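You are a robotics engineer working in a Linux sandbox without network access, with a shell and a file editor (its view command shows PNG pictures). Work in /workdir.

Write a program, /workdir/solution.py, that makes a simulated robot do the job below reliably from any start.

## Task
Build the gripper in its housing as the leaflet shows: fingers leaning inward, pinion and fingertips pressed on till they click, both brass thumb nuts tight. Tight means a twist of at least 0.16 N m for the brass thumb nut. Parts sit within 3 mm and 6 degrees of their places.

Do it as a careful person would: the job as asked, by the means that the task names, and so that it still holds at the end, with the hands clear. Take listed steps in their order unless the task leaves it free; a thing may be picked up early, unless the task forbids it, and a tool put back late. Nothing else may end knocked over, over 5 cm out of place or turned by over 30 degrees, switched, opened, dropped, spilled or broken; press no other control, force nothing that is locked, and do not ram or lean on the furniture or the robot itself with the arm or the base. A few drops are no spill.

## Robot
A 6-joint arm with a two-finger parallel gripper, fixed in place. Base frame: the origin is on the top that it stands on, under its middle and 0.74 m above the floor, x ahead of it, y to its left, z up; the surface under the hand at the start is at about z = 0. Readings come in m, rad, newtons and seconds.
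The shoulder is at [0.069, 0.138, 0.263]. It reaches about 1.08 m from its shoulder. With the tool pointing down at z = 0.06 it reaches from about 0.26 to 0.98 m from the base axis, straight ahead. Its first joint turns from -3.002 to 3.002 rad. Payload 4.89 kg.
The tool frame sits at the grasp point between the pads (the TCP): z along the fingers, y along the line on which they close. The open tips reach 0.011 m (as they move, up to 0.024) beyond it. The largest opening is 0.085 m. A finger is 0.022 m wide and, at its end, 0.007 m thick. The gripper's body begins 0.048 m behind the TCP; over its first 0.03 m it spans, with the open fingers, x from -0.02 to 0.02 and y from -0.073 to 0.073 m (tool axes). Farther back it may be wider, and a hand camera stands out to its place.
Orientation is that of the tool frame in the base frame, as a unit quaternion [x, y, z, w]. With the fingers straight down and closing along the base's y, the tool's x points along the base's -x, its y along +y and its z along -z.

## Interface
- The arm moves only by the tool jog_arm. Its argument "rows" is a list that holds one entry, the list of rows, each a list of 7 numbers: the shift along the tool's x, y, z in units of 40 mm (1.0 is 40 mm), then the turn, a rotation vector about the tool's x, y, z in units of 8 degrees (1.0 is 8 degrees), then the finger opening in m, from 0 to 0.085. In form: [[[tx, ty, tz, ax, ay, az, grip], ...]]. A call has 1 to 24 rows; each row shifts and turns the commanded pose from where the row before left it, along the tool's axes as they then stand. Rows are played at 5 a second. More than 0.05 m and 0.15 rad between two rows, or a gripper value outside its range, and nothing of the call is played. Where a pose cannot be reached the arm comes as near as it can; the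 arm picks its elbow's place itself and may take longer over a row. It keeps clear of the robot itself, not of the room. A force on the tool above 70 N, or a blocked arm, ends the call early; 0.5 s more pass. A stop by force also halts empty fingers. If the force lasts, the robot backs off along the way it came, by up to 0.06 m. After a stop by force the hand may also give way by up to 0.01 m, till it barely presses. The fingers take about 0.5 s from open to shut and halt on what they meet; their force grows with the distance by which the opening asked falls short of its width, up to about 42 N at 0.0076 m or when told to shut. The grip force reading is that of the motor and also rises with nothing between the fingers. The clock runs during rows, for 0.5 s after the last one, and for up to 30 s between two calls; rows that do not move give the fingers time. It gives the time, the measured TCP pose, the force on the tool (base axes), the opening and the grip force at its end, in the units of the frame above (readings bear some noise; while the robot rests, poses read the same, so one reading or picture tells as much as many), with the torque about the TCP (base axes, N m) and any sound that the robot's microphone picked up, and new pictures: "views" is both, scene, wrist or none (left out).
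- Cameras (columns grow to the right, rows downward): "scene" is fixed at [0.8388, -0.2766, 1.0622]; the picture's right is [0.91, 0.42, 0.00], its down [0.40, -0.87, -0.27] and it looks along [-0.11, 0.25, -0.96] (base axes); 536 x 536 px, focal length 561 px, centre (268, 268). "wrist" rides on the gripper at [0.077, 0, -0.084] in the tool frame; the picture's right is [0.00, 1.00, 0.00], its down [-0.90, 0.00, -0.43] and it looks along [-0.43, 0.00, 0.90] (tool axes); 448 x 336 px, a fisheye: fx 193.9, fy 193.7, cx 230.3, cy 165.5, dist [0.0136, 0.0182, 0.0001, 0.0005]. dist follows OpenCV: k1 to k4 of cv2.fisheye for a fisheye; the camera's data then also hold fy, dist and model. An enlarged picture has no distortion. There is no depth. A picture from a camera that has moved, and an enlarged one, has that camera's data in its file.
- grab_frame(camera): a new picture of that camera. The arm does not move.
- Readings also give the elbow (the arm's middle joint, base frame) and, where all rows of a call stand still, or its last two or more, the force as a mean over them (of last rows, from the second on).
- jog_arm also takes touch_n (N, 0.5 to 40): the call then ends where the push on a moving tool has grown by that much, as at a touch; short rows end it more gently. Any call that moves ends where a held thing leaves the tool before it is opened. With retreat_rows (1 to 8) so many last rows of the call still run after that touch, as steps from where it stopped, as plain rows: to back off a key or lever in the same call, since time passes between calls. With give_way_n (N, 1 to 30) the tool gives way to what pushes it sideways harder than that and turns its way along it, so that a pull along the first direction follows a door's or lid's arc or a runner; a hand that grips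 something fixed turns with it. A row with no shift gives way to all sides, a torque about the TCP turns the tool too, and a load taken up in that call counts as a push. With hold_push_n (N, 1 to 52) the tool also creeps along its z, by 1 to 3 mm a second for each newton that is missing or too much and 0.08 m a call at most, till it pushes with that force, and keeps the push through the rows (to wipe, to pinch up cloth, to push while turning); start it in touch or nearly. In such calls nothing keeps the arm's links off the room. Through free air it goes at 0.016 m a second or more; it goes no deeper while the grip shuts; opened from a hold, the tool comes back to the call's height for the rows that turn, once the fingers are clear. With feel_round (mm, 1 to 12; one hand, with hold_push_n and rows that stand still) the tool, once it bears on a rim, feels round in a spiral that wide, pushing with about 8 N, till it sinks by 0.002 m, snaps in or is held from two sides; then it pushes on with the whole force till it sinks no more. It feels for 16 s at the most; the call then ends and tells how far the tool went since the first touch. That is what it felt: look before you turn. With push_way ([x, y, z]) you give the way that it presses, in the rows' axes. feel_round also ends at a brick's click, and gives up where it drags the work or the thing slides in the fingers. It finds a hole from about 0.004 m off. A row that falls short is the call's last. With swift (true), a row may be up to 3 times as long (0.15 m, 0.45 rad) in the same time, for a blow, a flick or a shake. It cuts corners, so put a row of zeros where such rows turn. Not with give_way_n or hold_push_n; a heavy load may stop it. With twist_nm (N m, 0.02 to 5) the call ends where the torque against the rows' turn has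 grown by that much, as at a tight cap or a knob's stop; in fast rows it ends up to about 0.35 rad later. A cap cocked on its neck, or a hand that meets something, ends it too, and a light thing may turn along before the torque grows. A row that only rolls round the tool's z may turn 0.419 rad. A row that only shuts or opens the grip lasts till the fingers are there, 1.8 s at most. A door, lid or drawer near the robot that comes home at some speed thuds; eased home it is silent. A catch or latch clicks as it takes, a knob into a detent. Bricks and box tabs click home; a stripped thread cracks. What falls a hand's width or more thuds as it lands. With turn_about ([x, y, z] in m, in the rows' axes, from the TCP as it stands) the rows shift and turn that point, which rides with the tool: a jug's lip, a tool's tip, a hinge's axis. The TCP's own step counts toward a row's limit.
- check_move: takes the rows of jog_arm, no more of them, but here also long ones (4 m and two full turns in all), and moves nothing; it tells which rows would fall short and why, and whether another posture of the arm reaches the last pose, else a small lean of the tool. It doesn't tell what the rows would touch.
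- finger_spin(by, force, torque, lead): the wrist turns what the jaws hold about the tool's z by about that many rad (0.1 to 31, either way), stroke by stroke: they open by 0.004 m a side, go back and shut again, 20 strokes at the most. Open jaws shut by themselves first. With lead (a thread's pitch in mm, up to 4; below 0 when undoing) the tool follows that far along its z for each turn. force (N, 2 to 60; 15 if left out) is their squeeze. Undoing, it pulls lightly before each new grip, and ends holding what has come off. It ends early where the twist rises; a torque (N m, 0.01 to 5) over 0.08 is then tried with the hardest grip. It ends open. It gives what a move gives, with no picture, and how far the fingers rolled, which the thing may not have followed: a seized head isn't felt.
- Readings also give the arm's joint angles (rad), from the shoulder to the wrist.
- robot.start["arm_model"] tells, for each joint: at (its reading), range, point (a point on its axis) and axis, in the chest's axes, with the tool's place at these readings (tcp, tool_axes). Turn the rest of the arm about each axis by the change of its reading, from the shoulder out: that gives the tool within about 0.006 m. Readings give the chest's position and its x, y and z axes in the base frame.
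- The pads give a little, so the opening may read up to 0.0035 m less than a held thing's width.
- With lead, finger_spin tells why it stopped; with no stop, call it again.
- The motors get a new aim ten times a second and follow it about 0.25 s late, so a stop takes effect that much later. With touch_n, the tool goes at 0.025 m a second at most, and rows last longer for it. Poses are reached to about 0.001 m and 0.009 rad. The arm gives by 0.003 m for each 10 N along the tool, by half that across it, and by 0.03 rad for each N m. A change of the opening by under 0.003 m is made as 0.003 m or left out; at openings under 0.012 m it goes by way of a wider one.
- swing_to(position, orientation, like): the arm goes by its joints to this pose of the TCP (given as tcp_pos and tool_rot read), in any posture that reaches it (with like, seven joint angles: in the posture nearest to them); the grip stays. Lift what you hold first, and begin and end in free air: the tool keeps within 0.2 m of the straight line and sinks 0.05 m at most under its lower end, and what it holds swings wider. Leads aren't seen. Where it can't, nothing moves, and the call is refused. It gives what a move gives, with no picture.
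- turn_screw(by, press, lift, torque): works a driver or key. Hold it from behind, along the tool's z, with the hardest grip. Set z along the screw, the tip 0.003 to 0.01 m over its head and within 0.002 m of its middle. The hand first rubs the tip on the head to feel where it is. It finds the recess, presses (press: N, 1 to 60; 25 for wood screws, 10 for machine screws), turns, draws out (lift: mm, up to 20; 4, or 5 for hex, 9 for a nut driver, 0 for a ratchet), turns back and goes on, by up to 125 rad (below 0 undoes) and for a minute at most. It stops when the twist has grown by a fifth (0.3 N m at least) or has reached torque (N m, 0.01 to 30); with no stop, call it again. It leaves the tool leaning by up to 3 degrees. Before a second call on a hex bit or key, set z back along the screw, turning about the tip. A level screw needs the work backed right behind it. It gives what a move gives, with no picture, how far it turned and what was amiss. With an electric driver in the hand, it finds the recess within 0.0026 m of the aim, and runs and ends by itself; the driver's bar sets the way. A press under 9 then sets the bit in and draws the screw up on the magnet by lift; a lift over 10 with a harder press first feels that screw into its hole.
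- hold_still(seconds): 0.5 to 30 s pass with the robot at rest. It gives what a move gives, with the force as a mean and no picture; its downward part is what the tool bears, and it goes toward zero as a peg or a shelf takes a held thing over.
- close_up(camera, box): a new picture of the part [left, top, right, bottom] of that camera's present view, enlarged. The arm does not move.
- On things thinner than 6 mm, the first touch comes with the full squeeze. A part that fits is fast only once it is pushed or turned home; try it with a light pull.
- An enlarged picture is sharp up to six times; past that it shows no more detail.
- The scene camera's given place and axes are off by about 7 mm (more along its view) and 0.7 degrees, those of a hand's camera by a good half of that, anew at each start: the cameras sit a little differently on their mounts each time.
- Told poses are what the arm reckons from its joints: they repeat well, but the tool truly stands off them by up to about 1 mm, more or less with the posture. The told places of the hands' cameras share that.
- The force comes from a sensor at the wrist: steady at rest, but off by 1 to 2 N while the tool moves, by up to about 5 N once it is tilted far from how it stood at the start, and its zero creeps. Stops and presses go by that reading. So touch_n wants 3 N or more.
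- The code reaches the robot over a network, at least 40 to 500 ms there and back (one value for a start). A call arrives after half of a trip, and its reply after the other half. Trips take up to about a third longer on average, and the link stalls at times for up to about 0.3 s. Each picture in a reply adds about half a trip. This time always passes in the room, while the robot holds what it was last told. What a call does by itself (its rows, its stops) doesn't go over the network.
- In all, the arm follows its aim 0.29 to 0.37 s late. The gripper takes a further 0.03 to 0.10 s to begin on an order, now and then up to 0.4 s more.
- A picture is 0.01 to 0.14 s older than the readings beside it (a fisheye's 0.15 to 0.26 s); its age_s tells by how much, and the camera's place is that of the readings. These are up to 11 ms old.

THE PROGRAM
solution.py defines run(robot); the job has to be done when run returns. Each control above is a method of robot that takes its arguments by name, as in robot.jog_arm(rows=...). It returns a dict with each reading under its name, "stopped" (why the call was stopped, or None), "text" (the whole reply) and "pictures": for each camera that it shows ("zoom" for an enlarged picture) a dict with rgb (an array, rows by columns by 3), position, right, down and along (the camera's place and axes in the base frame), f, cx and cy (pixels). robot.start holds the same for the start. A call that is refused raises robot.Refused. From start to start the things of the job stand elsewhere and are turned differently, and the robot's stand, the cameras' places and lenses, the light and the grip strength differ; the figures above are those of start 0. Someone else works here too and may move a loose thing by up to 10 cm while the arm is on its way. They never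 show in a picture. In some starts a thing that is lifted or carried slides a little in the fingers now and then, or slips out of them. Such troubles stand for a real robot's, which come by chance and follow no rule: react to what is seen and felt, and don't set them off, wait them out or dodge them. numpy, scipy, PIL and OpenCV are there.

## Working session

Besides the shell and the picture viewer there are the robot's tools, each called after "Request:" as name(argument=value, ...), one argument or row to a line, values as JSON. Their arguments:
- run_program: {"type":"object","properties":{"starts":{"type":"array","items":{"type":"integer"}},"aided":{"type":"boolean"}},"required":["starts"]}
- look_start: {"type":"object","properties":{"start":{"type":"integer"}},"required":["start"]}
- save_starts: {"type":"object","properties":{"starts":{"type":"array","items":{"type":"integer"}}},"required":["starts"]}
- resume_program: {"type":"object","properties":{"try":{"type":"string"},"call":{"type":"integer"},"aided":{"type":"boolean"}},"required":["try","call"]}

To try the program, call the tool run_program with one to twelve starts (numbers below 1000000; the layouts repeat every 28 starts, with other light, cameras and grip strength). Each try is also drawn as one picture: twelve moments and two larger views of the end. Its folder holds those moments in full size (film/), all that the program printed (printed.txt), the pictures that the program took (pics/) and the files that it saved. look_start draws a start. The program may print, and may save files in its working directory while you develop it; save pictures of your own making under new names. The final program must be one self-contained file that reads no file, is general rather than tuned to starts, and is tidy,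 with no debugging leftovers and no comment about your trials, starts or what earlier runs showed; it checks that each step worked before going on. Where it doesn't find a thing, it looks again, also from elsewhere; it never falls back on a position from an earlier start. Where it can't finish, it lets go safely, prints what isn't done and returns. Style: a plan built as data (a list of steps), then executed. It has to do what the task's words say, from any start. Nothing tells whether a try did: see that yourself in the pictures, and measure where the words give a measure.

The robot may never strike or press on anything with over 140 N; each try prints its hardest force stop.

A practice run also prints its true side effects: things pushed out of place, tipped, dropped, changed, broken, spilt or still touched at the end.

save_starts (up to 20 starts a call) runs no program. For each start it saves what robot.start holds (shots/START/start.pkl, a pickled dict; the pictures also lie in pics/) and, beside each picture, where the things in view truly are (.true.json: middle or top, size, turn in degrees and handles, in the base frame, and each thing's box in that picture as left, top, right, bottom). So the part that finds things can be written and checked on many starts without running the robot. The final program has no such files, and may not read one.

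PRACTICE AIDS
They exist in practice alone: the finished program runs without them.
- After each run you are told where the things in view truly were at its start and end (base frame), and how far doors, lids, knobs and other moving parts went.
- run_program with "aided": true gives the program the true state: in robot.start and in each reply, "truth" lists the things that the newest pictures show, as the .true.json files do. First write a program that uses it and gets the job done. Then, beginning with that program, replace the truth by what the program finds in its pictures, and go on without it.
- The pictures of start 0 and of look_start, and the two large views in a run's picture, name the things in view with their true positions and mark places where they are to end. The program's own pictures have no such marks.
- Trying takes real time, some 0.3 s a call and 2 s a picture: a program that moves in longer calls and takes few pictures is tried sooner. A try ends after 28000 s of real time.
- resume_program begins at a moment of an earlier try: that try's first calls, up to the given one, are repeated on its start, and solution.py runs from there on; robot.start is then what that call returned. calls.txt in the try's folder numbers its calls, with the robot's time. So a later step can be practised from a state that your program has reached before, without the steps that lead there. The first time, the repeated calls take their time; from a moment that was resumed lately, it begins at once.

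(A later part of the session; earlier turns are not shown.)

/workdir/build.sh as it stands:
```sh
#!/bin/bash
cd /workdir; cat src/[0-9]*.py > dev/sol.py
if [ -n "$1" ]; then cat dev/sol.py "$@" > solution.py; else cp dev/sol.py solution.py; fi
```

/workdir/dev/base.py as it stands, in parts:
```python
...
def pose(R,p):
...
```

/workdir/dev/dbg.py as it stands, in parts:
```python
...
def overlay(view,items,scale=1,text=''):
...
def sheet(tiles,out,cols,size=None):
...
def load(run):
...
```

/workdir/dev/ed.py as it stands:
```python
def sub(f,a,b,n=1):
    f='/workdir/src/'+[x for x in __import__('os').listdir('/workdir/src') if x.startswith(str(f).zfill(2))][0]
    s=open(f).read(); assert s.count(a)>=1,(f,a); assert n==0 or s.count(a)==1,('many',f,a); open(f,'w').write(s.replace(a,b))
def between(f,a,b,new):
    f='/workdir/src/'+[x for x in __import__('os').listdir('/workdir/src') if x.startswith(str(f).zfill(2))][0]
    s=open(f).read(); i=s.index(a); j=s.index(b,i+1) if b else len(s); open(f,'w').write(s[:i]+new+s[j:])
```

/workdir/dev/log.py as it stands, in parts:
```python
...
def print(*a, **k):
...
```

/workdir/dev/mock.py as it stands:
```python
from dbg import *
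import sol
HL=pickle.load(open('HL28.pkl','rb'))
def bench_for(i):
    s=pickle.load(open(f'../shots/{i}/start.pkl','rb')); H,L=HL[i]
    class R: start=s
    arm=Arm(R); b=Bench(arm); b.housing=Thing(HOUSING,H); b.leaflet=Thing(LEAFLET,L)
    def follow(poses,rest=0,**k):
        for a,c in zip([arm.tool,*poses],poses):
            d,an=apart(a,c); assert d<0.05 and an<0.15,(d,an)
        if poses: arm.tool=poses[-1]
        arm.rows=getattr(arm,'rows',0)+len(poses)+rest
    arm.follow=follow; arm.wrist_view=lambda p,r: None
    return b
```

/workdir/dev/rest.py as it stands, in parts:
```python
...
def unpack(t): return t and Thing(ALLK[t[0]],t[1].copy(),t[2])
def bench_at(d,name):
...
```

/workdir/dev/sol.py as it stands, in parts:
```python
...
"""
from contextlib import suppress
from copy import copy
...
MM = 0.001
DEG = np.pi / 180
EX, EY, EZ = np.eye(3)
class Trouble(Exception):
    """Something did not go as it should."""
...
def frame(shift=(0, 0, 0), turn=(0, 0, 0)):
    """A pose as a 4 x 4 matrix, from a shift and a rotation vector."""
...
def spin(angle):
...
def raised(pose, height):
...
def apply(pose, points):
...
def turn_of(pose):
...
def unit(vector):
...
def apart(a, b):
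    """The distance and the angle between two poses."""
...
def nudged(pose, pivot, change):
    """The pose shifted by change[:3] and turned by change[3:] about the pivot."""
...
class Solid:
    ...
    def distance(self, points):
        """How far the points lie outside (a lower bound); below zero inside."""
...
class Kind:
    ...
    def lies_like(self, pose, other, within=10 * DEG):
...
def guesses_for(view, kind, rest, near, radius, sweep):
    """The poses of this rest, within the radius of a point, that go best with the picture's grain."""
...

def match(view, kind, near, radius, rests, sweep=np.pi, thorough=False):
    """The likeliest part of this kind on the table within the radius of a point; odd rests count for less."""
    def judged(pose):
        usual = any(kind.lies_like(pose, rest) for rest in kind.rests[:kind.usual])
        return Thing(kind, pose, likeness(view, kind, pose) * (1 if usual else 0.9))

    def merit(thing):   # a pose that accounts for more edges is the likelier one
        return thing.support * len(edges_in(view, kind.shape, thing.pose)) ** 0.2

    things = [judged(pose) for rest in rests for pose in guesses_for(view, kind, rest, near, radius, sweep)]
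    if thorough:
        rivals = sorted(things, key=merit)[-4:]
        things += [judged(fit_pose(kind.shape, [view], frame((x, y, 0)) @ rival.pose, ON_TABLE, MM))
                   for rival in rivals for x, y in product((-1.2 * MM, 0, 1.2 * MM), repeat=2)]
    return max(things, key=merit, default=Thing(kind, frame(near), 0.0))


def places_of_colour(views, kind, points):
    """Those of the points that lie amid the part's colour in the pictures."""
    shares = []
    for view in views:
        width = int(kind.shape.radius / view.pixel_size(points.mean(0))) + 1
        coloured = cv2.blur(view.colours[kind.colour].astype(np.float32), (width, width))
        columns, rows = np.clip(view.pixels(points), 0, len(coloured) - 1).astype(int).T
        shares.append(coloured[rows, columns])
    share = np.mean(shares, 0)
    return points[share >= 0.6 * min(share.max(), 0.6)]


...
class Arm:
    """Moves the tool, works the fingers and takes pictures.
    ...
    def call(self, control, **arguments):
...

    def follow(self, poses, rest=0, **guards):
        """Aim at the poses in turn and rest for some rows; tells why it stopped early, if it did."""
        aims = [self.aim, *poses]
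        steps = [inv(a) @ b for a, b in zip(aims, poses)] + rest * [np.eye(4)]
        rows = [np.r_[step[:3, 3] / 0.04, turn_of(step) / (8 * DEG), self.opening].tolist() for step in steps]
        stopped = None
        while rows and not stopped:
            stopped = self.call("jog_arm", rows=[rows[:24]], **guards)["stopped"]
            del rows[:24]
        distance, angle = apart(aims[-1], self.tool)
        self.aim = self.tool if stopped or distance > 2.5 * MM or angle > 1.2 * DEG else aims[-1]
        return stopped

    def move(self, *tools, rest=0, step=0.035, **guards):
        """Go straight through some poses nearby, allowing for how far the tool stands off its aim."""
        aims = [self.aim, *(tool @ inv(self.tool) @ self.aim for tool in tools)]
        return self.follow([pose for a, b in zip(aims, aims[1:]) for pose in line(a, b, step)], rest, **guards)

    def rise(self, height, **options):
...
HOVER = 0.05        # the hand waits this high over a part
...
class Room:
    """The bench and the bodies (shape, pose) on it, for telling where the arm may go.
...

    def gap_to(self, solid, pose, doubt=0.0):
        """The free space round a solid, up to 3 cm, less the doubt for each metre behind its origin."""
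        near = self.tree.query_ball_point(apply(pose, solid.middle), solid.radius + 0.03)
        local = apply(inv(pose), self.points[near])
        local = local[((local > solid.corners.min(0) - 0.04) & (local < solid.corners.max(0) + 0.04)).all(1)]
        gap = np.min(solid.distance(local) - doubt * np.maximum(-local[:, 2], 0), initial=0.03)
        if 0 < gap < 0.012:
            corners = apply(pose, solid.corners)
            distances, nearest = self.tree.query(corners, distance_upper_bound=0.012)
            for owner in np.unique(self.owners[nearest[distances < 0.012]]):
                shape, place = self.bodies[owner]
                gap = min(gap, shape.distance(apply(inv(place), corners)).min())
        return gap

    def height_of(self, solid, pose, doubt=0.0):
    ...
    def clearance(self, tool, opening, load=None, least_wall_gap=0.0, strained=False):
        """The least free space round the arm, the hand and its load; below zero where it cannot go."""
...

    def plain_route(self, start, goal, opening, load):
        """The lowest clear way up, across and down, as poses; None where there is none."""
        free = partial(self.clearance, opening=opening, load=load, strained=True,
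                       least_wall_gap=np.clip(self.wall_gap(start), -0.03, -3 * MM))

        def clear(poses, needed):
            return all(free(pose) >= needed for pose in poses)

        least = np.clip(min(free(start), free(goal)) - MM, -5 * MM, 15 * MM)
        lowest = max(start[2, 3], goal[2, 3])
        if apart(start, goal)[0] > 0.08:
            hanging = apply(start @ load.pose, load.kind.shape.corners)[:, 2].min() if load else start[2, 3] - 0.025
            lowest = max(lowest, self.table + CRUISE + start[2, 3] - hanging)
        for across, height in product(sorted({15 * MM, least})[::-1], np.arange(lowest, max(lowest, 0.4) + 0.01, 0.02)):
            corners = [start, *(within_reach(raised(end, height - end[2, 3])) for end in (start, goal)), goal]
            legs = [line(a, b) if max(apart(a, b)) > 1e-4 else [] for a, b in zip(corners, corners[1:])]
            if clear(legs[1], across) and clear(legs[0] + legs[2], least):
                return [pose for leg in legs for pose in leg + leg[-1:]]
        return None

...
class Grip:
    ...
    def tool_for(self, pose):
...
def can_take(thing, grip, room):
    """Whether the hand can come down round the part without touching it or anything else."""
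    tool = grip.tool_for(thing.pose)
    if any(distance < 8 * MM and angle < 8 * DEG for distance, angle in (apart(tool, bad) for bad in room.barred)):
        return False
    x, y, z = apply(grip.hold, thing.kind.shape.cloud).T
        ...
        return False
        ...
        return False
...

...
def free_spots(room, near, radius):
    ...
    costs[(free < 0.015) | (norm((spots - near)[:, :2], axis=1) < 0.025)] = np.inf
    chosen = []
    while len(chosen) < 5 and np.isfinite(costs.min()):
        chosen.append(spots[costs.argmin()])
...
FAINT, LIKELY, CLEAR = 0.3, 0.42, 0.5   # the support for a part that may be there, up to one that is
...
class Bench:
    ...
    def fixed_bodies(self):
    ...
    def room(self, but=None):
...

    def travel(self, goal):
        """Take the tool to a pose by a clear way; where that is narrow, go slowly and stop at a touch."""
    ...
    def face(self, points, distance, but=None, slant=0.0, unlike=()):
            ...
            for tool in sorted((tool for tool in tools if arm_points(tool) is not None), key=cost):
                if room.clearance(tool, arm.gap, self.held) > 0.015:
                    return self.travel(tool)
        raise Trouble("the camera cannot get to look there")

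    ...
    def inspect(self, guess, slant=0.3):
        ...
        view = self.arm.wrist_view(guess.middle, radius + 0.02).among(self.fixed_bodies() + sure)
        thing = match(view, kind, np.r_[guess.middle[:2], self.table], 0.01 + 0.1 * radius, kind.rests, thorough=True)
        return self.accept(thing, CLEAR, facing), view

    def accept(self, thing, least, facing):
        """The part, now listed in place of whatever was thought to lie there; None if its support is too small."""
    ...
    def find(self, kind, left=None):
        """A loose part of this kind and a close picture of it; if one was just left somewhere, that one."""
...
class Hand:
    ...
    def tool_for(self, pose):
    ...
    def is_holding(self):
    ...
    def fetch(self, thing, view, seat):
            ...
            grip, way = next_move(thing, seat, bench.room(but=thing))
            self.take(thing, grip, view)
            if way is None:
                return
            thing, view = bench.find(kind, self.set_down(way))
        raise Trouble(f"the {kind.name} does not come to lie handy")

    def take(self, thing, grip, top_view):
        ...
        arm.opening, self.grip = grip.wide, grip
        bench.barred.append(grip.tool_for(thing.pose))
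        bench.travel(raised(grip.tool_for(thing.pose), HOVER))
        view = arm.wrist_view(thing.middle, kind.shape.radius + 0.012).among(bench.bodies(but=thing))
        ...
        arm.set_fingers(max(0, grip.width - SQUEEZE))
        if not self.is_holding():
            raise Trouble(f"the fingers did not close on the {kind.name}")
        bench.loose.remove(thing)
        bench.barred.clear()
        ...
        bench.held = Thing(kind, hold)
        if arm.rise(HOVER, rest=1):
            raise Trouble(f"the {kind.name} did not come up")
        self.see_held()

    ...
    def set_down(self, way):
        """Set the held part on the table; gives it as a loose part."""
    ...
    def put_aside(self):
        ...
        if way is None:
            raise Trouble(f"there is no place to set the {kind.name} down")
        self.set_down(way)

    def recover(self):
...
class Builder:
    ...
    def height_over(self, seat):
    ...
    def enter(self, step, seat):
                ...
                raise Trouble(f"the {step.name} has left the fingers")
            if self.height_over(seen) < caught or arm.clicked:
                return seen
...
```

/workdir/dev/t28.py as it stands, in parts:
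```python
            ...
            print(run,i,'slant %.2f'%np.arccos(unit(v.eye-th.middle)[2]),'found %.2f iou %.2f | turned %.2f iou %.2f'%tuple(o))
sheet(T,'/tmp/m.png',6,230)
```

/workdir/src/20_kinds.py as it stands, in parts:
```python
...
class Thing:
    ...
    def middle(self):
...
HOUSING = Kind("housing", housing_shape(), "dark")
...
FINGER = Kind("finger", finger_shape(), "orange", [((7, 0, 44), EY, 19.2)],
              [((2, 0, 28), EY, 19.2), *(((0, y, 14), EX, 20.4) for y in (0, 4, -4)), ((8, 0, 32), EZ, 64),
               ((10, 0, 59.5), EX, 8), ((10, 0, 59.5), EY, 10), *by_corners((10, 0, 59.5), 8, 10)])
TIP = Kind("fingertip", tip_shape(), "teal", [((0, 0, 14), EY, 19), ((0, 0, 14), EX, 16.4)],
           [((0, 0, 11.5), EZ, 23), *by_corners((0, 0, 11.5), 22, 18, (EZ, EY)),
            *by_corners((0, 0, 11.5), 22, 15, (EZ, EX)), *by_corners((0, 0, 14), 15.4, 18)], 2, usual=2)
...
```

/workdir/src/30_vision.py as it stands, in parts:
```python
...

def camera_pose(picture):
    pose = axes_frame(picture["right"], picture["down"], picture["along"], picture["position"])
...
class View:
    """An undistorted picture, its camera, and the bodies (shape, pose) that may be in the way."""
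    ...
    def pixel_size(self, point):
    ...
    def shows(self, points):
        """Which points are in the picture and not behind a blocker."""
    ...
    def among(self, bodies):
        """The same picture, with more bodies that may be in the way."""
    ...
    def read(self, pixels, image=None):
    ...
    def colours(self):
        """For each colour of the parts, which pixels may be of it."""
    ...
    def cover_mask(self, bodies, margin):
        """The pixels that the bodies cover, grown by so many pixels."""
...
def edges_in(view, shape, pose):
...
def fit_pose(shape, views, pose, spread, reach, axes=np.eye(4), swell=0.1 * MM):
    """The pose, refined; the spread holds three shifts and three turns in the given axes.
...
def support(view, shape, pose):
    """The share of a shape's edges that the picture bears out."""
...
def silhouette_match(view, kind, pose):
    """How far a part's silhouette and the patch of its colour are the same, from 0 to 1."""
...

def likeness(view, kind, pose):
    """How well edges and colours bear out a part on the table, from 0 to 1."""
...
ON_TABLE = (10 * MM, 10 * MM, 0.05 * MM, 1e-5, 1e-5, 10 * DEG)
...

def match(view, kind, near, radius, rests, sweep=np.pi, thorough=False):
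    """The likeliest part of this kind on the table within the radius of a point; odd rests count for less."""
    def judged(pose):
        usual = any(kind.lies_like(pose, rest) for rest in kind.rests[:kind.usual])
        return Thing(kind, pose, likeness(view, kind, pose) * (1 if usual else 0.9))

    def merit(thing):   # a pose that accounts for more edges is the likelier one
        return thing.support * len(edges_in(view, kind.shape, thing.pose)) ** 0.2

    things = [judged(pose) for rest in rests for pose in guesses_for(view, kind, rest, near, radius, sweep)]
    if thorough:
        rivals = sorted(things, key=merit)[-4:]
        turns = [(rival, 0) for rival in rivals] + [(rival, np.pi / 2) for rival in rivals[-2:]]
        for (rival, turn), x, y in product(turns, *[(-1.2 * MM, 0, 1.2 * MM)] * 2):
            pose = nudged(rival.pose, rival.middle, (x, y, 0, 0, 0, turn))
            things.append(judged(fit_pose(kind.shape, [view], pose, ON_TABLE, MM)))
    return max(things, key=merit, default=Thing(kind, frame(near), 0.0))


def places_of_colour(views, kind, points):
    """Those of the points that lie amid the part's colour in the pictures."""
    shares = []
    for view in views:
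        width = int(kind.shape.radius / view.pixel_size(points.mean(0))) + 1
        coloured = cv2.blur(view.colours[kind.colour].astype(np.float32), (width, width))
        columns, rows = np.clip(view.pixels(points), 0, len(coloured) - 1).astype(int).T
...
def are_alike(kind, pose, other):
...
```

```bash
cd /workdir/dev && cat > /tmp/e1.py <<'EOF'
from ed import *
between(30,'def silhouette_match(','def likeness(','')
between(30,'''    if kind.colour in ("orange", "teal"):''','''    return share * support(view''','''    if kind.colour in ("orange", "teal"):   # nothing else near the part is likely to be of its colour
        margin = int(3 * MM / view.pixel_size(pose[:3, 3])) + 1
        inside, around = (view.cover_mask([(kind.shape, pose)], grown) for grown in (0, margin))
        left_out = (view.colours[kind.colour] & around & ~inside).sum() / max(1, inside.sum())
        share *= np.clip((coloured - left_out) / 0.92, 0.75, 1) ** 2
''')
EOF
python -c "exec(open('/tmp/e1.py').read())"; cd ..; ./build.sh; cd dev; cat > t29.py <<'EOF'
from rest import *
import glob, sol_old as O
def old_like(v,k,p): return O.likeness(O.View(v.rgb,v.camera,v.focal,v.centre+0.5,v.blockers),k,p)
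close=[];far=[];n=0
for f in sorted(glob.glob('../runs/0[23]*/log.pkl')):
    run=f.split('/')[2]
    if int(run[:3])<29 or int(run[:3])==39: continue
    d=load(run)
    if 'servo' in d['check']:
        b,_=bench_at(d,'servo')
        for i,m in enumerate(d['views']):
            if m['tag'].startswith('look_over') and m['step']=='':
                v=d['V'][i].among(b.fixed_bodies())
                for t in b.loose:
                    if t.kind in (TIP,FINGER) and v.shows(apply(t.pose,t.kind.shape.cloud)).mean()>0.9:
                        p=fit_pose(t.kind.shape,[v],t.pose,ON_TABLE,3*MM); far.append((t.kind is TIP,old_like(v,t.kind,p),likeness(v,t.kind,p)))
    for i,m in enumerate(d['views']):
        if m['tag'].startswith(('inspect','study')) and m.get('found') and m['found'][0] in('fingertip','finger'):
            v=d['V'][i]; th=unpack(m['found']); k=th.kind
            close.append((k is TIP,old_like(v,k,th.pose),likeness(v,k,th.pose)))
            if m['tag'].startswith('study'): print(run,i,'study',k.name,'%.2f %.2f'%close[-1][1:]); continue
            if k is TIP or not th.upright:
                new=match(v,k,np.r_[th.middle[:2]+(0.002,-0.003),d['H'][2,3]],0.01+0.1*k.shape.radius,k.rests,thorough=True); n+=1
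                if not are_alike(k,new.pose,th.pose) or norm(new.middle-th.middle)>0.7*MM: print(run,i,k.name,'differs %.2f -> %.2f'%(th.support,new.support),norm(new.middle-th.middle)*1000,flush=True)
print(n)
for name,a in (('far',far),('close',close)):
    a=np.array(a)
    for t in (0,1): print(name,t,(a[:,0]==t).sum(),np.percentile(a[a[:,0]==t,1:],[0,5,25,50],axis=0).T)
EOF
timeout 570 python t29.py
```

```text
036_start30 54 study fingertip 0.69 0.51
036_start30 58 study fingertip 0.65 0.59
036_start30 62 study fingertip 0.65 0.56
036_start30 66 study fingertip 0.64 0.52
036_start30 70 study fingertip 0.59 0.54
038_start65 169 fingertip differs 0.62 -> 0.51 1.3136003888458727
106
far 0 29 [[0.61 0.64 0.69 0.75]
 [0.59 0.64 0.69 0.75]]
far 1 40 [[0.47 0.5  0.61 0.65]
 [0.26 0.44 0.52 0.61]]
close 0 91 [[0.54 0.78 0.85 0.91]
 [0.43 0.78 0.85 0.91]]
close 1 55 [[0.59 0.64 0.77 0.84]
 [0.36 0.53 0.77 0.84]]
```

```bash
cd /workdir/dev && cat > /tmp/e1.py <<'EOF'
from ed import *
between(30,'''    if kind.colour in ("orange", "teal"):''','''    return share * support(view''','''    if kind.colour in VIVID:
        margin = int(1.5 * MM / view.pixel_size(pose[:3, 3])) + 1
        fringe = view.cover_mask([(kind.shape, pose)], 2 * margin) & ~view.cover_mask([(kind.shape, pose)], margin)
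        share *= max(0.6, 1 - 1.5 * (view.colours[kind.colour] & fringe).sum() / max(1, fringe.sum()))
''')
sub(30,'''def camera_pose(picture):''','''VIVID = ("orange", "teal")  # nothing else near a part of such a colour is likely to have it


def camera_pose(picture):''')
sub(30,'''def likeness(view, kind, pose):''','''def silhouette_match(view, thing):
    """How far a part's silhouette and the patch of its colour are the same, from 0 to 1."""
    near = view.cover_mask([thing.body], int(4 * MM / view.pixel_size(thing.middle)) + 1)
    covered, coloured = view.cover_mask([thing.body], 0), view.colours[thing.kind.colour] & near
    return (covered & coloured).sum() / max(1, (covered | coloured).sum())


def likeness(view, kind, pose):''')
sub(30,'''        return thing.support * len(edges_in(view, kind.shape, thing.pose)) ** 0.2
''','''        silhouette = silhouette_match(view, thing) if thorough and kind.colour in VIVID else 1
        return thing.support * len(edges_in(view, kind.shape, thing.pose)) ** 0.2 * silhouette ** 2
''')
# width check on closing, way up, shortfall, barred set-downs
sub(80,'''        if not self.is_holding():
            raise Trouble(f"the fingers did not close on the {kind.name}")
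''','''        if not -2 * MM < arm.gap - grip.width < 1.5 * MM:
            raise Trouble(f"the fingers did not close on the {kind.name} as they should")
''')
sub(80,'''        if arm.rise(HOVER, rest=1):
            raise Trouble(f"the {kind.name} did not come up")
''','''        if arm.move(*bench.room().way_up(arm.tool, arm.gap, bench.held), rest=1):
            raise Trouble(f"the {kind.name} did not come up")
''')
sub(60,'''    def plain_route(self''','''    def way_up(self, tool, opening, load):
        """The poses by which to lift a load; one that lies under the housing's edge is first drawn out."""
        shape, poses = load.kind.shape, [raised(tool, 4 * MM)]
        outward = frame(5 * MM * unit((tool - self.housing)[:3, 3] * (1, 1, 0)))

        def is_overhung(pose):
            points = apply(inv(self.housing) @ pose @ load.pose, shape.cloud)
            return any(HOUSING.shape.distance(points + up * EZ).min() < 7 * MM for up in np.arange(0.02, 0.09, 0.01))

        on_table = self.height_of(shape, tool @ load.pose) < 3 * MM
        while on_table and is_overhung(poses[-1]) and self.clearance(outward @ poses[-1], opening, load) > MM:
            poses.append(outward @ poses[-1])
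        return [poses[0], poses[-1], raised(poses[-1], HOVER)] if poses[1:] else [raised(tool, HOVER)]

    def plain_route(self''')
sub(60,"clear(legs[0] + legs[2], least):","clear(legs[0] + legs[2], min(least, 5 * MM)):")
EOF
python -c "exec(open('/tmp/e1.py').read())"; cd ..; ./build.sh; cd dev; timeout 570 python t29.py
```

```text
036_start30 54 study fingertip 0.69 0.69
036_start30 58 study fingertip 0.65 0.65
036_start30 62 study fingertip 0.65 0.65
036_start30 66 study fingertip 0.64 0.64
036_start30 70 study fingertip 0.59 0.59
038_start65 169 fingertip differs 0.62 -> 0.51 1.3136003888458727
106
far 0 29 [[0.61 0.64 0.69 0.75]
 [0.61 0.64 0.69 0.75]]
far 1 40 [[0.47 0.5  0.61 0.65]
 [0.47 0.5  0.61 0.65]]
close 0 91 [[0.54 0.78 0.85 0.91]
 [0.54 0.78 0.85 0.91]]
close 1 55 [[0.59 0.64 0.77 0.84]
 [0.59 0.64 0.77 0.84]]
```

```bash
cd /workdir/dev && cat > /tmp/a.py <<'EOF'
from rest import *
d=load('038_start65'); v=d['V'][169]; th=unpack(d['views'][169]['found']); T=[]
for off in ((0.002,-0.003),(0,0),(0.001,0.001),(-0.002,0.001)):
    t=match(v,TIP,np.r_[th.middle[:2]+off,d['H'][2,3]],0.0116,TIP.rests,thorough=True)
    print(t.middle*1000,t.pose[2,:3],np.degrees(np.arctan2(t.pose[1,0],t.pose[0,0])).round(),t.support,silhouette_match(v,t)); T.append(overlay(v,[t.body]))
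p=fit_pose(TIP.shape,[v],th.pose@spin(np.pi/2),ON_TABLE,2*MM); t=Thing(TIP,p); print(t.middle*1000,likeness(v,TIP,p),silhouette_match(v,t),len(edges_in(v,TIP.shape,p)))
for r in (1,1.5,2): print(r,[round(likeness(v,TIP,fit_pose(TIP.shape,[v],nudged(th.pose,th.middle,(x*MM,y*MM,0,0,0,np.pi/2)),ON_TABLE,r*MM)),2) for x,y in product((-1.2,0,1.2),repeat=2)])
sheet(T,'/tmp/m.png',4,330)
EOF
timeout 100 python -c "exec(open('/tmp/a.py').read())"
```

```text
[ 446.2  -220.57   11.92] [-0. -0. -1.] 99.0 0.50625 0.9501705472341687
[ 445.95 -220.69   11.92] [-0. -0.  1.] 100.0 0.7093596059113301 0.9514043691484618
[ 445.95 -220.69   11.92] [-0. -0.  1.] 100.0 0.7044334975369458 0.9514043691484618
[ 446.2  -220.57   11.92] [-0. -0. -1.] 100.0 0.50625 0.9501705472341687
[ 445.96 -220.69   11.92] 0.7142857142857143 0.951828724353256 203
1 [np.float64(0.53), np.float64(0.34), np.float64(0.37), np.float64(0.7), np.float64(0.41), np.float64(0.43), np.float64(0.7), np.float64(0.7), np.float64(0.4)]
1.5 [np.float64(0.53), np.float64(0.36), np.float64(0.37), np.float64(0.71), np.float64(0.71), np.float64(0.43), np.float64(0.71), np.float64(0.71), np.float64(0.44)]
2 [np.float64(0.53), np.float64(0.36), np.float64(0.37), np.float64(0.72), np.float64(0.71), np.float64(0.44), np.float64(0.72), np.float64(0.72), np.float64(0.44)]
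```

```bash
cd /workdir/dev && cat > /tmp/e1.py <<'EOF'
from ed import *
between(30,'def match(view, kind, near','def places_of_colour','''def match(view, kind, near, radius, rests, sweep=np.pi, expected=None):
    """The likeliest part of this kind on the table within the radius of a point; odd rests count for less.

    Where a pose is expected, the picture is a close one: then that pose and the near misses are tried as well.
    """
    def judged(pose):
        usual = any(kind.lies_like(pose, rest) for rest in kind.rests[:kind.usual])
        thing = Thing(kind, pose, likeness(view, kind, pose) * (1 if usual else 0.9))
        silhouette = silhouette_match(view, thing) if expected is not None and kind.colour in VIVID else 1
        # A pose that accounts for more edges is the likelier one.
        merits[thing] = thing.support * len(edges_in(view, kind.shape, pose)) ** 0.2 * silhouette ** 2
        return thing

    merits = {}
    by_rest = [[judged(pose) for pose in guesses_for(view, kind, rest, near, radius, sweep)] for rest in rests]
    if expected is not None:
        leaders = sorted((max(things, key=merits.get) for things in by_rest if things), key=merits.get)
        rivals = [(thing, 0) for thing in sorted(merits, key=merits.get)[-4:]]
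        rivals += [(thing, np.pi / 2) for thing in leaders[-4:]] + [(Thing(kind, expected), 0)]
        for (rival, turn), x, y in product(rivals, *[(-1.2 * MM, 0, 1.2 * MM)] * 2):
            pose = nudged(rival.pose, rival.middle, (x, y, 0, 0, 0, turn))
            judged(fit_pose(kind.shape, [view], pose, ON_TABLE, 1.2 * MM))
    return max(merits, key=merits.get, default=Thing(kind, frame(near), 0.0))


''')
sub(70,'''        thing = match(view, kind, np.r_[guess.middle[:2], self.table], 0.01 + 0.1 * radius, kind.rests, thorough=True)
''','''        near = np.r_[guess.middle[:2], self.table]
        expected = frame(near) @ kind.on_table(guess.pose)
        thing = match(view, kind, near, 0.01 + 0.1 * radius, kind.rests, expected=expected)
''')
EOF
python -c "exec(open('/tmp/e1.py').read())"; cd ..; ./build.sh; cd dev; sed -n '/    def accept/,/return thing/p' sol.py; cat > /tmp/a.py <<'EOF'
from rest import *
d=load('038_start65'); v=d['V'][169]; th=unpack(d['views'][169]['found']); T=[]
for off in ((0.002,-0.003),(0,0),(0.001,0.001),(-0.002,0.001),(0.003,0.002),(-0.001,-0.001)):
    t0=time.time(); t=match(v,TIP,np.r_[th.middle[:2]+off,d['H'][2,3]],0.0116,TIP.rests,expected=th.pose)
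    print(t.middle*1000,t.pose[2,:3],np.degrees(np.arctan2(t.pose[1,0],t.pose[0,0])).round(),t.support,silhouette_match(v,t),time.time()-t0)
EOF
timeout 100 python -c "exec(open('/tmp/a.py').read())"
```

```text
    def accept(self, thing, least, facing):
        """The part, now listed in place of whatever was thought to lie there; None if its support is too small."""
        if thing.support < least:
            return None
        thing.suppose_facing(facing)
        self.loose = [other for other in self.loose if not overlap(thing, other)] + [thing]
        return thing
[ 445.95 -220.69   11.92] [-0. -0.  1.] 100.0 0.7093596059113301 0.9514043691484618 1.9105806350708008
[ 445.95 -220.69   11.92] [-0. -0.  1.] 100.0 0.7093596059113301 0.9514043691484618 2.096005916595459
[ 445.95 -220.69   11.92] [-0. -0.  1.] 100.0 0.7093596059113301 0.9514043691484618 1.7644665241241455
[ 445.95 -220.69   11.92] [-0. -0.  1.] 100.0 0.7142857142857143 0.9514043691484618 1.7547831535339355
[ 445.95 -220.69   11.92] [-0. -0.  1.] 100.0 0.7093596059113301 0.9514043691484618 1.7441585063934326
[ 445.95 -220.69   11.92] [-0. -0.  1.] 100.0 0.7093596059113301 0.9514043691484618 1.7863726615905762
```

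```bash
cd /workdir/dev && cat > /tmp/e1.py <<'EOF'
from ed import *
between(30,'def match(view, kind, near','def places_of_colour','''def match(view, kind, near, radius, rests, sweep=np.pi, thorough=False):
    """The likeliest part of this kind on the table within the radius of a point; odd rests count for less.

    A thorough match, for a close picture, also tries the best poses a little shifted and a quarter turned.
    """
    def judged(pose):
        usual = any(kind.lies_like(pose, rest) for rest in kind.rests[:kind.usual])
        thing = Thing(kind, pose, likeness(view, kind, pose) * (1 if usual else 0.9))
        silhouette = silhouette_match(view, thing) if thorough and kind.colour in VIVID else 1
        # A pose that accounts for more edges is the likelier one.
        merits[thing] = thing.support * len(edges_in(view, kind.shape, pose)) ** 0.2 * silhouette ** 2
        return thing

    merits = {}
    by_rest = [[judged(pose) for pose in guesses_for(view, kind, rest, near, radius, sweep)] for rest in rests]
    if thorough:
        leaders = sorted((max(things, key=merits.get) for things in by_rest if things), key=merits.get)
        rivals = [*product(sorted(merits, key=merits.get)[-4:], [0]), *product(leaders[-4:], [np.pi / 2])]
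        for (rival, turn), x, y in product(rivals, *[(-1.2 * MM, 0, 1.2 * MM)] * 2):
            pose = nudged(rival.pose, rival.middle, (x, y, 0, 0, 0, turn))
            judged(fit_pose(kind.shape, [view], pose, ON_TABLE, 1.2 * MM))
    return max(merits, key=merits.get, default=Thing(kind, frame(near), 0.0))


''')
between(70,'        near = np.r_[guess.middle[:2], self.table]','        return self.accept(thing, CLEAR','''        thing = match(view, kind, np.r_[guess.middle[:2], self.table], 0.01 + 0.1 * radius, kind.rests, thorough=True)
''')
# shortfall
between(50,'    def follow(self','    def move(self','''    def follow(self, poses, rest=0, **guards):
        """Aim at the poses in turn and rest for some rows; tells why it stopped early or short, if it did."""
        aims = [self.aim, *poses, *rest * (poses[-1:] or [self.aim])]
        for first in range(0, len(aims) - 1, 24):
            leg = aims[first:first + 25]
            steps = [inv(a) @ b for a, b in zip(leg, leg[1:])]
            rows = [np.r_[step[:3, 3] / 0.04, turn_of(step) / (8 * DEG), self.opening].round(9) for step in steps]
            stopped = self.call("jog_arm", rows=[np.array(rows).tolist()], **guards)["stopped"]
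            distance, angle = apart(leg[-1], self.tool)
            if poses and (distance > 8 * MM or angle > 4 * DEG):
                stopped = stopped or "it fell short"
            self.aim = self.tool if stopped or distance > 2.5 * MM or angle > 1.2 * DEG else leg[-1]
            if stopped:
                return stopped
        return None

''')
EOF
python -c "exec(open('/tmp/e1.py').read())"; cd ..; ./build.sh; cd dev; sed -i 's/expected=th.pose/thorough=True/' /tmp/a.py; timeout 100 python -c "exec(open('/tmp/a.py').read())"; grep -n "\.follow(\|arm.move(\|arm.rise(\|self.move(" ../src/*.py | cut -c1-170
```

```text
[ 445.95 -220.69   11.92] [-0. -0.  1.] 100.0 0.7093596059113301 0.9514043691484618 1.6460461616516113
[ 445.95 -220.69   11.92] [-0. -0.  1.] 100.0 0.7093596059113301 0.9514043691484618 1.616562843322754
[ 445.95 -220.69   11.92] [-0. -0.  1.] 100.0 0.7093596059113301 0.9514043691484618 1.7524962425231934
[ 445.95 -220.69   11.92] [-0. -0.  1.] 100.0 0.7142857142857143 0.9514043691484618 1.6022496223449707
[ 445.95 -220.69   11.92] [-0. -0.  1.] 100.0 0.7093596059113301 0.9514043691484618 1.6224865913391113
[ 445.95 -220.69   11.92] [-0. -0.  1.] 100.0 0.7093596059113301 0.9514043691484618 1.6302587985992432
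../src/50_arm.py:56:        return self.follow([pose for a, b in zip(aims, aims[1:]) for pose in line(a, b, step)], rest, **guards)
../src/50_arm.py:59:        return self.move(raised(self.tool, height), **options)
../src/50_arm.py:63:        self.follow([], rest=3)
../src/70_bench.py:53:            stopped = arm.follow([poses[i] for i in leg], rest=2, **{"touch_n": 12} if narrow else {})
../src/70_bench.py:101:                arm.rise(0.06, rest=2)
../src/80_work.py:66:        if arm.move(grip.tool_for(pose), rest=1, touch_n=8):
../src/80_work.py:76:        if arm.move(*bench.room().way_up(arm.tool, arm.gap, bench.held), rest=1):
../src/80_work.py:109:        arm.move(self.tool_for(raised(pose, 8 * MM)), touch_n=5)
../src/80_work.py:110:        arm.move(self.tool_for(raised(pose, -4 * MM)), step=2 * MM, touch_n=3)
../src/80_work.py:115:        arm.rise(HOVER)
../src/80_work.py:132:        arm.follow([], rest=2)
../src/80_work.py:140:            arm.move(within_reach(raised(arm.tool, HOVER)), touch_n=15)
../src/80_work.py:151:                arm.rise(self.bench.table - arm.tool[2, 3], touch_n=4)
../src/80_work.py:153:            arm.move(within_reach(raised(arm.tool, max(0, 0.3 - arm.tool[2, 3]))))
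../src/80_work.py:217:            if arm.move(above, above, tool, rest=2, touch_n=5):
../src/80_work.py:227:            arm.move(hand.tool_for(raised(seen, -4 * MM)), step=2 * MM, touch_n=4)
../src/80_work.py:236:            arm.rise(0.012)
../src/80_work.py:244:                arm.follow([], rest=3, hold_push_n=force, **feeling)
../src/80_work.py:245:        arm.follow([], rest=3, hold_push_n=2)
../src/80_work.py:254:            arm.move(frame(-off) @ arm.tool, rest=2, touch_n=8)
../src/80_work.py:264:        arm.move(raised(tool, -4 * MM), step=3 * MM, touch_n=4)
../src/80_work.py:281:                arm.rise(level - arm.tool[2, 3], rest=1)
../src/80_work.py:289:        if arm.move(grip.tool_for(thing.pose), rest=1, touch_n=8):
../src/80_work.py:302:        arm.move(grip.tool_for(raised(place, (thing.pose - place)[2, 3])), rest=2, touch_n=10)
../src/80_work.py:309:        arm.rise(0.03, rest=2)
```

```bash
cd /workdir/dev && cat > /tmp/e1.py <<'EOF'
from ed import *
sub(50,'''self.opening].round(9) for step in steps]
            stopped = self.call("jog_arm", rows=[np.array(rows).tolist()], **guards)["stopped"]''','''self.opening].tolist() for step in steps]
            stopped = self.call("jog_arm", rows=[rows], **guards)["stopped"]''')
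sub(60,'''    def gap_to(self''','''    def bars(self, tool):
        return any(distance < 8 * MM and angle < 8 * DEG for distance, angle in map(partial(apart, tool), self.barred))

    def gap_to(self''')
sub(65,'''    if any(distance < 8 * MM and angle < 8 * DEG for distance, angle in (apart(tool, bad) for bad in room.barred)):
        return False''','''    if room.bars(tool):
        return False''')
sub(65,'''    chosen = []
''','''    for tool in room.barred:
        costs[norm((spots - tool[:3, 3])[:, :2], axis=1) < 0.06] = np.inf
    chosen = []
''')
sub(70,'''                if room.clearance(tool, arm.gap, self.held) > 0.015:
                    return self.travel(tool)
''','''                if not room.bars(tool) and room.clearance(tool, arm.gap, self.held) > 0.015:
                    with self.attempting(tool):
                        return self.travel(tool)
''')
sub(70,'''    def travel(self, goal):''','''    @contextmanager
    def attempting(self, tool):
        """If there is trouble in getting to this pose or working there, it is barred till the next part is taken."""
        try:
            yield
        except Trouble:
            self.barred.append(tool)
            raise

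    def travel(self, goal):''')
sub(0,"from contextlib import suppress","from contextlib import contextmanager, suppress")
sub(80,'''        bench.barred.append(grip.tool_for(thing.pose))
''','')
sub(80,'''            self.take(thing, grip, view)
            if way is None:
                return
            thing, view = bench.find(kind, self.set_down(way))
''','''            with bench.attempting(grip.tool_for(thing.pose)):
                self.take(thing, grip, view)
            if way is None:
                return
            with bench.attempting(self.tool_for(way.pose)):
                left = self.set_down(way)
            thing, view = bench.find(kind, left)
''')
sub(80,'''to set the {kind.name} down")
        self.set_down(way)''','''to set the {kind.name} down")
        with bench.attempting(self.tool_for(way.pose)):
            self.set_down(way)''')
EOF
python -c "exec(open('/tmp/e1.py').read())"; cd ..; cat >> dev/log.py <<'EOF'
_fo = Arm.follow
def _follow(self, poses, rest=0, **g):
    r = _fo(self, poses, rest, **g)
    if poses and (not r or r == 'it fell short'):
        d, a = apart(poses[-1], self.tool)
        if d > 3 * MM or a > 1.5 * DEG: print('   OFF', r, '%.1f mm %.1f deg' % (d / MM, a / DEG), len(poses), rest, g, 'at', self.tool[:3, 3], 'call', self.robot.n)
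    return r
Arm.follow = _follow
_wu = Room.way_up
def _way_up(self, *a):
    r = _wu(self, *a)
    if r[1:]: print('   DRAWN OUT %.0f' % (apart(r[0], r[1])[0] / MM))
    return r
Room.way_up = _way_up
EOF
./build.sh dev/log.py; python dev/lint.py; cd dev; timeout 550 python t8.py 0 2>&1 | cut -c1-170 > /tmp/t8.txt; grep -c . /tmp/t8.txt; grep "FAIL\|Error" /tmp/t8.txt; sed -n '7,8p' /tmp/t8.txt
```

```text
stored only set()
unknown attr set()
long [] lines 2093
28
6 rvo(40) ion(39) ack(12) ack(12) ate(15) nut>15/15(21) nut(21) ger(19) ger>0/0(19) tip>45/45(19) tip>35/55(19) 9s
7 rvo>0/0(40) ion(39) ack(12) ack>25/25(12) ate>15/15(15) nut(21) nut>15/15(21) ger[3.7]>0/0(19) ger(19) tip>45/45(19) tip>45/45(19) 11s
```

```bash
cd /workdir && sed -n '/== second thumb nut/,/== first finger /p' runs/038_start63/full.txt | cut -c1-260 | tail -32; grep -h -A1 "lined" runs/03[78]*/full.txt >/dev/null; for f in runs/03[078]*/full.txt runs/029*/full.txt; do awk '/^==/{s=$0} /entered/ && s~/nut/ {printf "%s ", $0}' $f | tr -s ' '; echo; done
```

```text
== second thumb nut call 262 t 718.8 cpu 128
   inspect thumb nut q 0.76 -> 0.77 [ 714. -658.    7.] up 1.00 pic 118
   took w22 tilt 15 [-0.24  0.35  0.17  0.   -0.    0.01] q 0.71 gap 21.6 pic 120
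   #278 jog_arm {'touch_n': 3} | stopped in row 7: the force on the tool changed by as much as was asked | {} z 27.6 F [0.4, 0.5, 1.1] gap 21.6
   inspect thumb nut q 0.79 -> 0.86 [ 559. -559.    7.] up 1.00 pic 124
   took w22 tilt 0 [-0.26  0.26 -0.97  0.   -0.   -0.  ] q 0.67 gap 22.1 pic 126
   lined [-0.16 -0.05 11.09 -0.35  0.15 -0.18] seen [ 0.1  -0.27 -0.19] pic 130
   #296 jog_arm {'touch_n': 4} | stopped in row 4: the force on the tool changed by as much as was asked | {} z 118.6 F [0.7, -0.2, 0.8] gap 22.1
   #297 jog_arm {'hold_push_n': 12, 'feel_round': 2} | stopped in row 3: it sank and bears again, or is held from two sides | {'mean force': [-0.85, 1.36, 8.27], 'the tool went since the first touch': [-0.0002, 0.0002, -0.0001]} z 118.5 F [0.6, 0.5, 0.9] gap 2
   #298 jog_arm {'hold_push_n': 2} | None | {'mean force': [0.41, 0.51, 2.13]} z 118.5 F [0.2, 0.6, 3.0] gap 22.1
   #300 jog_arm {'touch_n': 12} | stopped in row 2: the held thing left the tool | {} z 146.2 F [1.1, 0.2, -0.1] gap 13.7
Trouble: the arm stopped on its way: stopped in row 2: the held thing left the tool; the commanded pose is now the measured one.
   study thumb nut [ 633. -447.   85.] -> 0.80 [ 632. -442.   98.] up [-0.01  0.    1.  ] pic 135 cpu 152
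   #319 jog_arm {} | stopped in row 3: the held thing left the tool | {} z 169.6 F [0.9, 0.0, -0.3] gap 11.3
Trouble: the thumb nut did not come up.
   study thumb nut [ 633. -443.   85.] -> 0.73 [ 632. -443.   99.] up [ 0. -0.  1.] pic 141 cpu 165
   took w22 tilt 0 [-0.43  0.28  0.34  0.   -0.    0.  ] q 0.68 gap 22.1 pic 143
   lined [-0.31  0.04 10.11 -0.08 -0.04  0.13] seen [ 0.13 -0.29 -0.3 ] pic 147
   #346 jog_arm {'touch_n': 4} | stopped in row 4: the force on the tool changed by as much as was asked | {} z 120.0 F [0.8, 0.1, 0.3] gap 22.1
   #347 jog_arm {'hold_push_n': 12, 'feel_round': 2} | stopped in row 3: it sank and bears again, or is held from two sides | {'mean force': [1.14, 0.46, 7.54], 'the tool went since the first touch': [0.0011, -0.0009, -0.0004]} z 119.4 F [1.0, -0.1, -0.4] gap 
   #348 jog_arm {'hold_push_n': 2} | None | {'mean force': [0.24, 0.76, 2.15]} z 119.4 F [0.4, 0.9, 2.2] gap 20.9
   entered [-0.79 -0.97  6.37  0.4  -0.05  0.1 ]
   #349 finger_spin {'by': 31, 'force': 20, 'torque': 0.25, 'lead': 1.0} | None | {'mean force': [1.3, 0.43, -0.19], 'fingers rolled': 18.326, 'strokes': 7} z 116.9 F [1.3, 0.4, -0.1] gap 31.9
   #350 finger_spin {'by': 31, 'force': 20, 'torque': 0.25, 'lead': 1.0} | None | {'mean force': [0.73, -0.17, -0.45], 'fingers rolled': 15.882, 'strokes': 6} z 114.1 F [0.7, -0.2, -0.2] gap 31.9
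   #351 finger_spin {'by': np.float64(15.257638803771634), 'force': 20, 'torque': 0.25, 'lead': 1.0} | the twist at the wrist rose to the torque asked for | {'mean force': [0.73, -0.36, -0.12], 'fingers rolled': 3.526, 'strokes': 4} z 114.1 F [0.8, -0.2, -0.3]
   screwed True 6.4
   measured [-0.04 -0.15  0.14  0.   -0.   -0.02] q 0.77 pic 151
The second thumb nut is in.
== first finger call 358 t 1089.4 cpu 171
 entered [ 0.61 0.05 6.53 0.22 -0.06 -0.15] 

 entered [-0.46 -0.31 6. 0.18 -0.04 -0.12] entered [-0.22 0.02 6.19 0.07 -0.35 0.13] 
 entered [ 0.02 -0.05 6.43 0.3 -0.31 0.03] entered [-0.49 0.05 6.39 0.08 0.04 -0.19] 
 entered [-0.27 0.23 5.56 0.09 -0.04 0.13] entered [-0.62 0.39 6.14 -0.08 -0.2 -0.34] 
 entered [ 1.2 0.2 6.36 0.11 0.46 -0.08] entered [ 1.12 -0.47 5.27 -0.13 -0.45 -0.22] 
 entered [-0.08 0.25 5.37 0.31 0.17 -0.16] entered [-0.71 0.19 5.88 0.01 -0.01 0.38] 
 entered [-0.19 0.25 5.77 0.22 -0.09 0.17] entered [-0.07 0.48 5.92 -0.12 -0.09 -0.07] 
 entered [-0.66 -0.17 5.38 -0.38 0.01 -0.17] entered [-0.19 0.44 6.57 -0.22 -0.09 0.06] 
 entered [-0.1 -0.29 6.66 0.07 -0.04 0.26] entered [-0.79 -0.97 6.37 0.4 -0.05 0.1 ] 
 entered [0.47 0.75 5.74 0.06 0.1 0.19] entered [ 0.52 0.23 6.14 0.16 -0.03 -0.03] 
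 entered [-0.56 -0.35 5.86 -0.01 -0.02 0.02] entered [-0.4 -0.2 6.13 -0.04 0.24 -0.26] 
 entered [ 0.04 0.69 6.51 0.02 -0.01 -0.02] entered [ 0.5 0.53 6.51 0.05 0.2 -0.06] 
```

```bash
cd /workdir/dev && cat > /tmp/e1.py <<'EOF'
from ed import *
sub(80,"            if self.height_over(seen) < caught or arm.clicked:","            if self.height_over(seen) < caught + 0.8 * MM or arm.clicked:")
EOF
python -c "exec(open('/tmp/e1.py').read())"; cd ..; ./build.sh dev/log.py
```

```text
(no output)
```

Request:
run_program(
  starts=[63],
)

```text
start 63: the program ran to its end; ended at 1494 s after 560 calls; force stops 0; side effects: none; picture: runs/041_start63/film.png
truly, at the start (base frame, m): servo middle [0.549, -0.392, 0.022], turned 30.0 degrees; toothed rack middle [0.571, -0.615, 0.016], turned 139.0 degrees; gripper finger middle [0.594, -0.458, 0.032], turned 161.0 degrees; toothed rack middle [0.832, -0.61, 0.016], turned -152.0 degrees; gripper finger middle [0.504, -0.225, 0.032], turned -70.0 degrees; cover plate middle [0.726, -0.321, 0.009], turned -160.0 degrees; pinion middle [0.593, -0.214, 0.005], turned -159.0 degrees; fingertip middle [0.531, -0.315, 0.008], turned 80.0 degrees; fingertip middle [0.412, -0.339, 0.008], turned 29.0 degrees; brass thumb nut middle [0.633, -0.538, 0.007], turned -127.0 degrees; brass thumb nut middle [0.715, -0.658, 0.007], turned -118.0 degrees
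truly, at the end (base frame, m): servo middle [0.672, -0.417, 0.054], turned -44.0 degrees; toothed rack middle [0.643, -0.404, 0.086], turned -46.0 degrees; gripper finger middle [0.63, -0.375, 0.11], turned -46.0 degrees; toothed rack middle [0.685, -0.417, 0.086], turned 136.0 degrees; gripper finger middle [0.7, -0.445, 0.11], turned 135.0 degrees; cover plate middle [0.664, -0.41, 0.089], turned 136.0 degrees; fingertip middle [0.695, -0.441, 0.145], turned 136.0 degrees; fingertip middle [0.634, -0.379, 0.146], turned 135.0 degrees; brass thumb nut middle [0.697, -0.378, 0.091], turned -154.0 degrees; brass thumb nut middle [0.632, -0.443, 0.091], turned -141.0 degrees; leaflet middle [0.875, -0.241, 0.133], turned -45.0 degrees; roller middle [0.856, -0.728, 0.008], turned -45.0 degrees; roller middle [0.904, -0.713, 0.008], turned -45.0 degrees; roller middle [0.887, -0.76, 0.008], turned -45.0 degrees
Trouble: the second rack does not sit right.
Trouble: the second rack does not sit right.
   SLID [-1.45  0.26  3.82 -0.    1.73  0.01] q 0.82 gap 18.7 pic 183
 done 11
BUG NoneType: None
```

```bash
cd /workdir && dev/stats.sh 041; grep "OFF\|DRAWN" runs/041*/full.txt | cut -c1-150 | head -30; sed -n '/== first rack/,/== cover/p' runs/041_start63/full.txt | cut -c1-240
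```

```text
041_start63: snaps 3 twist 2 other-heard  feel 6 pressedFalse 0 measured 13 minq q 0.59 took 21 q 0.51 q 0.53  inspect -> 0.65 -> 0.70  None 0 study 0
   DRAWN OUT 5
   OFF None 5.2 mm 1.1 deg 14 2 {} at [ 0.43 -0.37  0.12] call 459
== first rack call 115 t 245.1 cpu 42
   inspect rack q 0.83 -> 0.86 [ 571. -614.   16.] up 1.00 pic 53
   took w12 tilt 0 [-0.14 -0.03 -0.75  0.    0.   -0.02] q 0.80 gap 12.0 pic 55
   lined [-0.19 -0.06 13.09  0.3   0.31  0.37] seen [ 0.09  0.79 -0.16] pic 61
   #137 jog_arm {'touch_n': 4} | stopped in row 9: the force on the tool changed by as much as was asked | {} z 107.1 F [1.0, 0.1, 1.1] gap 12.0
   entered [-0.1  -0.85  0.64 -0.12  0.14 -0.06]
   measured [ 0.39  0.38  0.26 -0.12  0.13 -0.14] q 0.90 pic 65
The first rack is in.
== second rack call 145 t 310.5 cpu 54
   inspect rack q 0.71 -> 0.73 [ 832. -609.   16.] up 1.00 pic 67
   took w12 tilt 25 [-0.43  0.1  -0.13  0.   -0.   -0.11] q 0.65 gap 12.0 pic 69
   #160 jog_arm {'touch_n': 3} | stopped in row 7: the force on the tool changed by as much as was asked | {} z 35.5 F [-0.1, 0.9, 1.2] gap 12.0
   inspect rack q 0.67 -> 0.78 [ 496. -580.   16.] up 1.00 pic 73
   took w12 tilt 0 [ 0.37  0.07 -0.09  0.   -0.    0.01] q 0.84 gap 12.0 pic 75
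   lined [-0.11 -0.32 13.32 -0.01 -0.03  0.24] seen [-0.43  0.39  0.03] pic 81
   #182 jog_arm {'touch_n': 4} | stopped in row 4: the force on the tool changed by as much as was asked | {} z 117.1 F [1.1, -0.9, 0.9] gap 12.0
   #183 jog_arm {'hold_push_n': 12, 'feel_round': 2} | stopped in row 3: it sank and bears again, or is held from two sides | {'mean force': [-0.56, -1.08, 7.98], 'the tool went since the first touch': [-0.0012, -0.0019, -0.0084]} z 108.5 F
   #184 jog_arm {'hold_push_n': 2} | None | {'mean force': [0.35, 0.06, 2.03]} z 108.4 F [0.6, -0.1, 2.5] gap 12.0
   entered [-0.85  0.06  1.35 -3.63 -0.06  0.62]
   measured [-1.32 -2.01  5.76 -3.63 -0.08  0.92] q 0.64 pic 85
Trouble: the second rack does not sit right.
   took w12 tilt 0 [-0.48 -0.03 -0.75  0.    0.   -0.11] q 0.53 gap 12.0 pic 87
   #207 jog_arm {'touch_n': 3} | stopped in row 4: the force on the tool changed by as much as was asked | {} z 41.7 F [1.0, -0.5, 1.0] gap 12.0
   inspect rack q 0.70 -> 0.75 [ 476. -518.   16.] up 1.00 pic 91
   took w12 tilt 0 [-0.3   0.09  0.08  0.   -0.   -0.03] q 0.77 gap 12.0 pic 93
   lined [ 0.12 -0.24 13.59 -0.02  0.04 -0.09] seen [-0.45  0.55  0.03] pic 97
   #225 jog_arm {'touch_n': 4} | stopped in row 5: the force on the tool changed by as much as was asked | {} z 116.7 F [0.7, 0.0, 1.5] gap 12.0
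   #226 jog_arm {'hold_push_n': 12, 'feel_round': 2} | stopped in row 3: it sank and bears again, or is held from two sides | {'mean force': [-0.21, -0.93, 8.98], 'the tool went since the first touch': [-0.0016, -0.0032, -0.0076]} z 108.4 F
   #227 jog_arm {'hold_push_n': 2} | None | {'mean force': [1.02, -0.2, 1.56]} z 108.4 F [1.0, -0.2, 1.4] gap 12.0
   entered [-0.    0.89  1.26 -4.42 -1.97  0.04]
   measured [-0.29 -0.37  3.81 -4.4  -1.96  0.31] q 0.59 pic 101
Trouble: the second rack does not sit right.
   took w12 tilt 2 [-0.22  0.03 -0.12  0.    0.   -0.07] q 0.51 gap 12.0 pic 103
   #250 jog_arm {'touch_n': 3} | stopped in row 4: the force on the tool changed by as much as was asked | {} z 40.4 F [0.7, -0.6, 1.4] gap 12.0
   inspect rack q 0.69 -> 0.70 [ 475. -518.   16.] up 1.00 pic 107
   took w12 tilt 0 [-0.86  0.13  0.54 -0.   -0.    0.03] q 0.77 gap 12.0 pic 109
   lined [ 0.    0.05 13.36  0.14  0.12 -0.06] seen [-0.67  0.45  0.05] pic 113
   #268 jog_arm {'touch_n': 4} | stopped in row 5: the force on the tool changed by as much as was asked | {} z 116.1 F [0.6, -0.3, 0.5] gap 12.0
   #269 jog_arm {'hold_push_n': 12, 'feel_round': 2} | stopped in row 3: it sank and bears again, or is held from two sides | {'mean force': [-0.39, -0.47, 7.07], 'the tool went since the first touch': [-0.0016, 0.0016, -0.008]} z 107.1 F [
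   #270 jog_arm {'hold_push_n': 2} | None | {'mean force': [0.39, 0.05, 1.92]} z 107.1 F [0.3, 0.0, 2.9] gap 12.0
   entered [ 1.34  0.39 -0.68  0.16  0.34 -0.05]
   measured [ 0.66 -0.56  0.17  0.16  0.29  0.25] q 0.86 pic 117
The second rack is in.
== cover plate call 278 t 598.5 cpu 111
```

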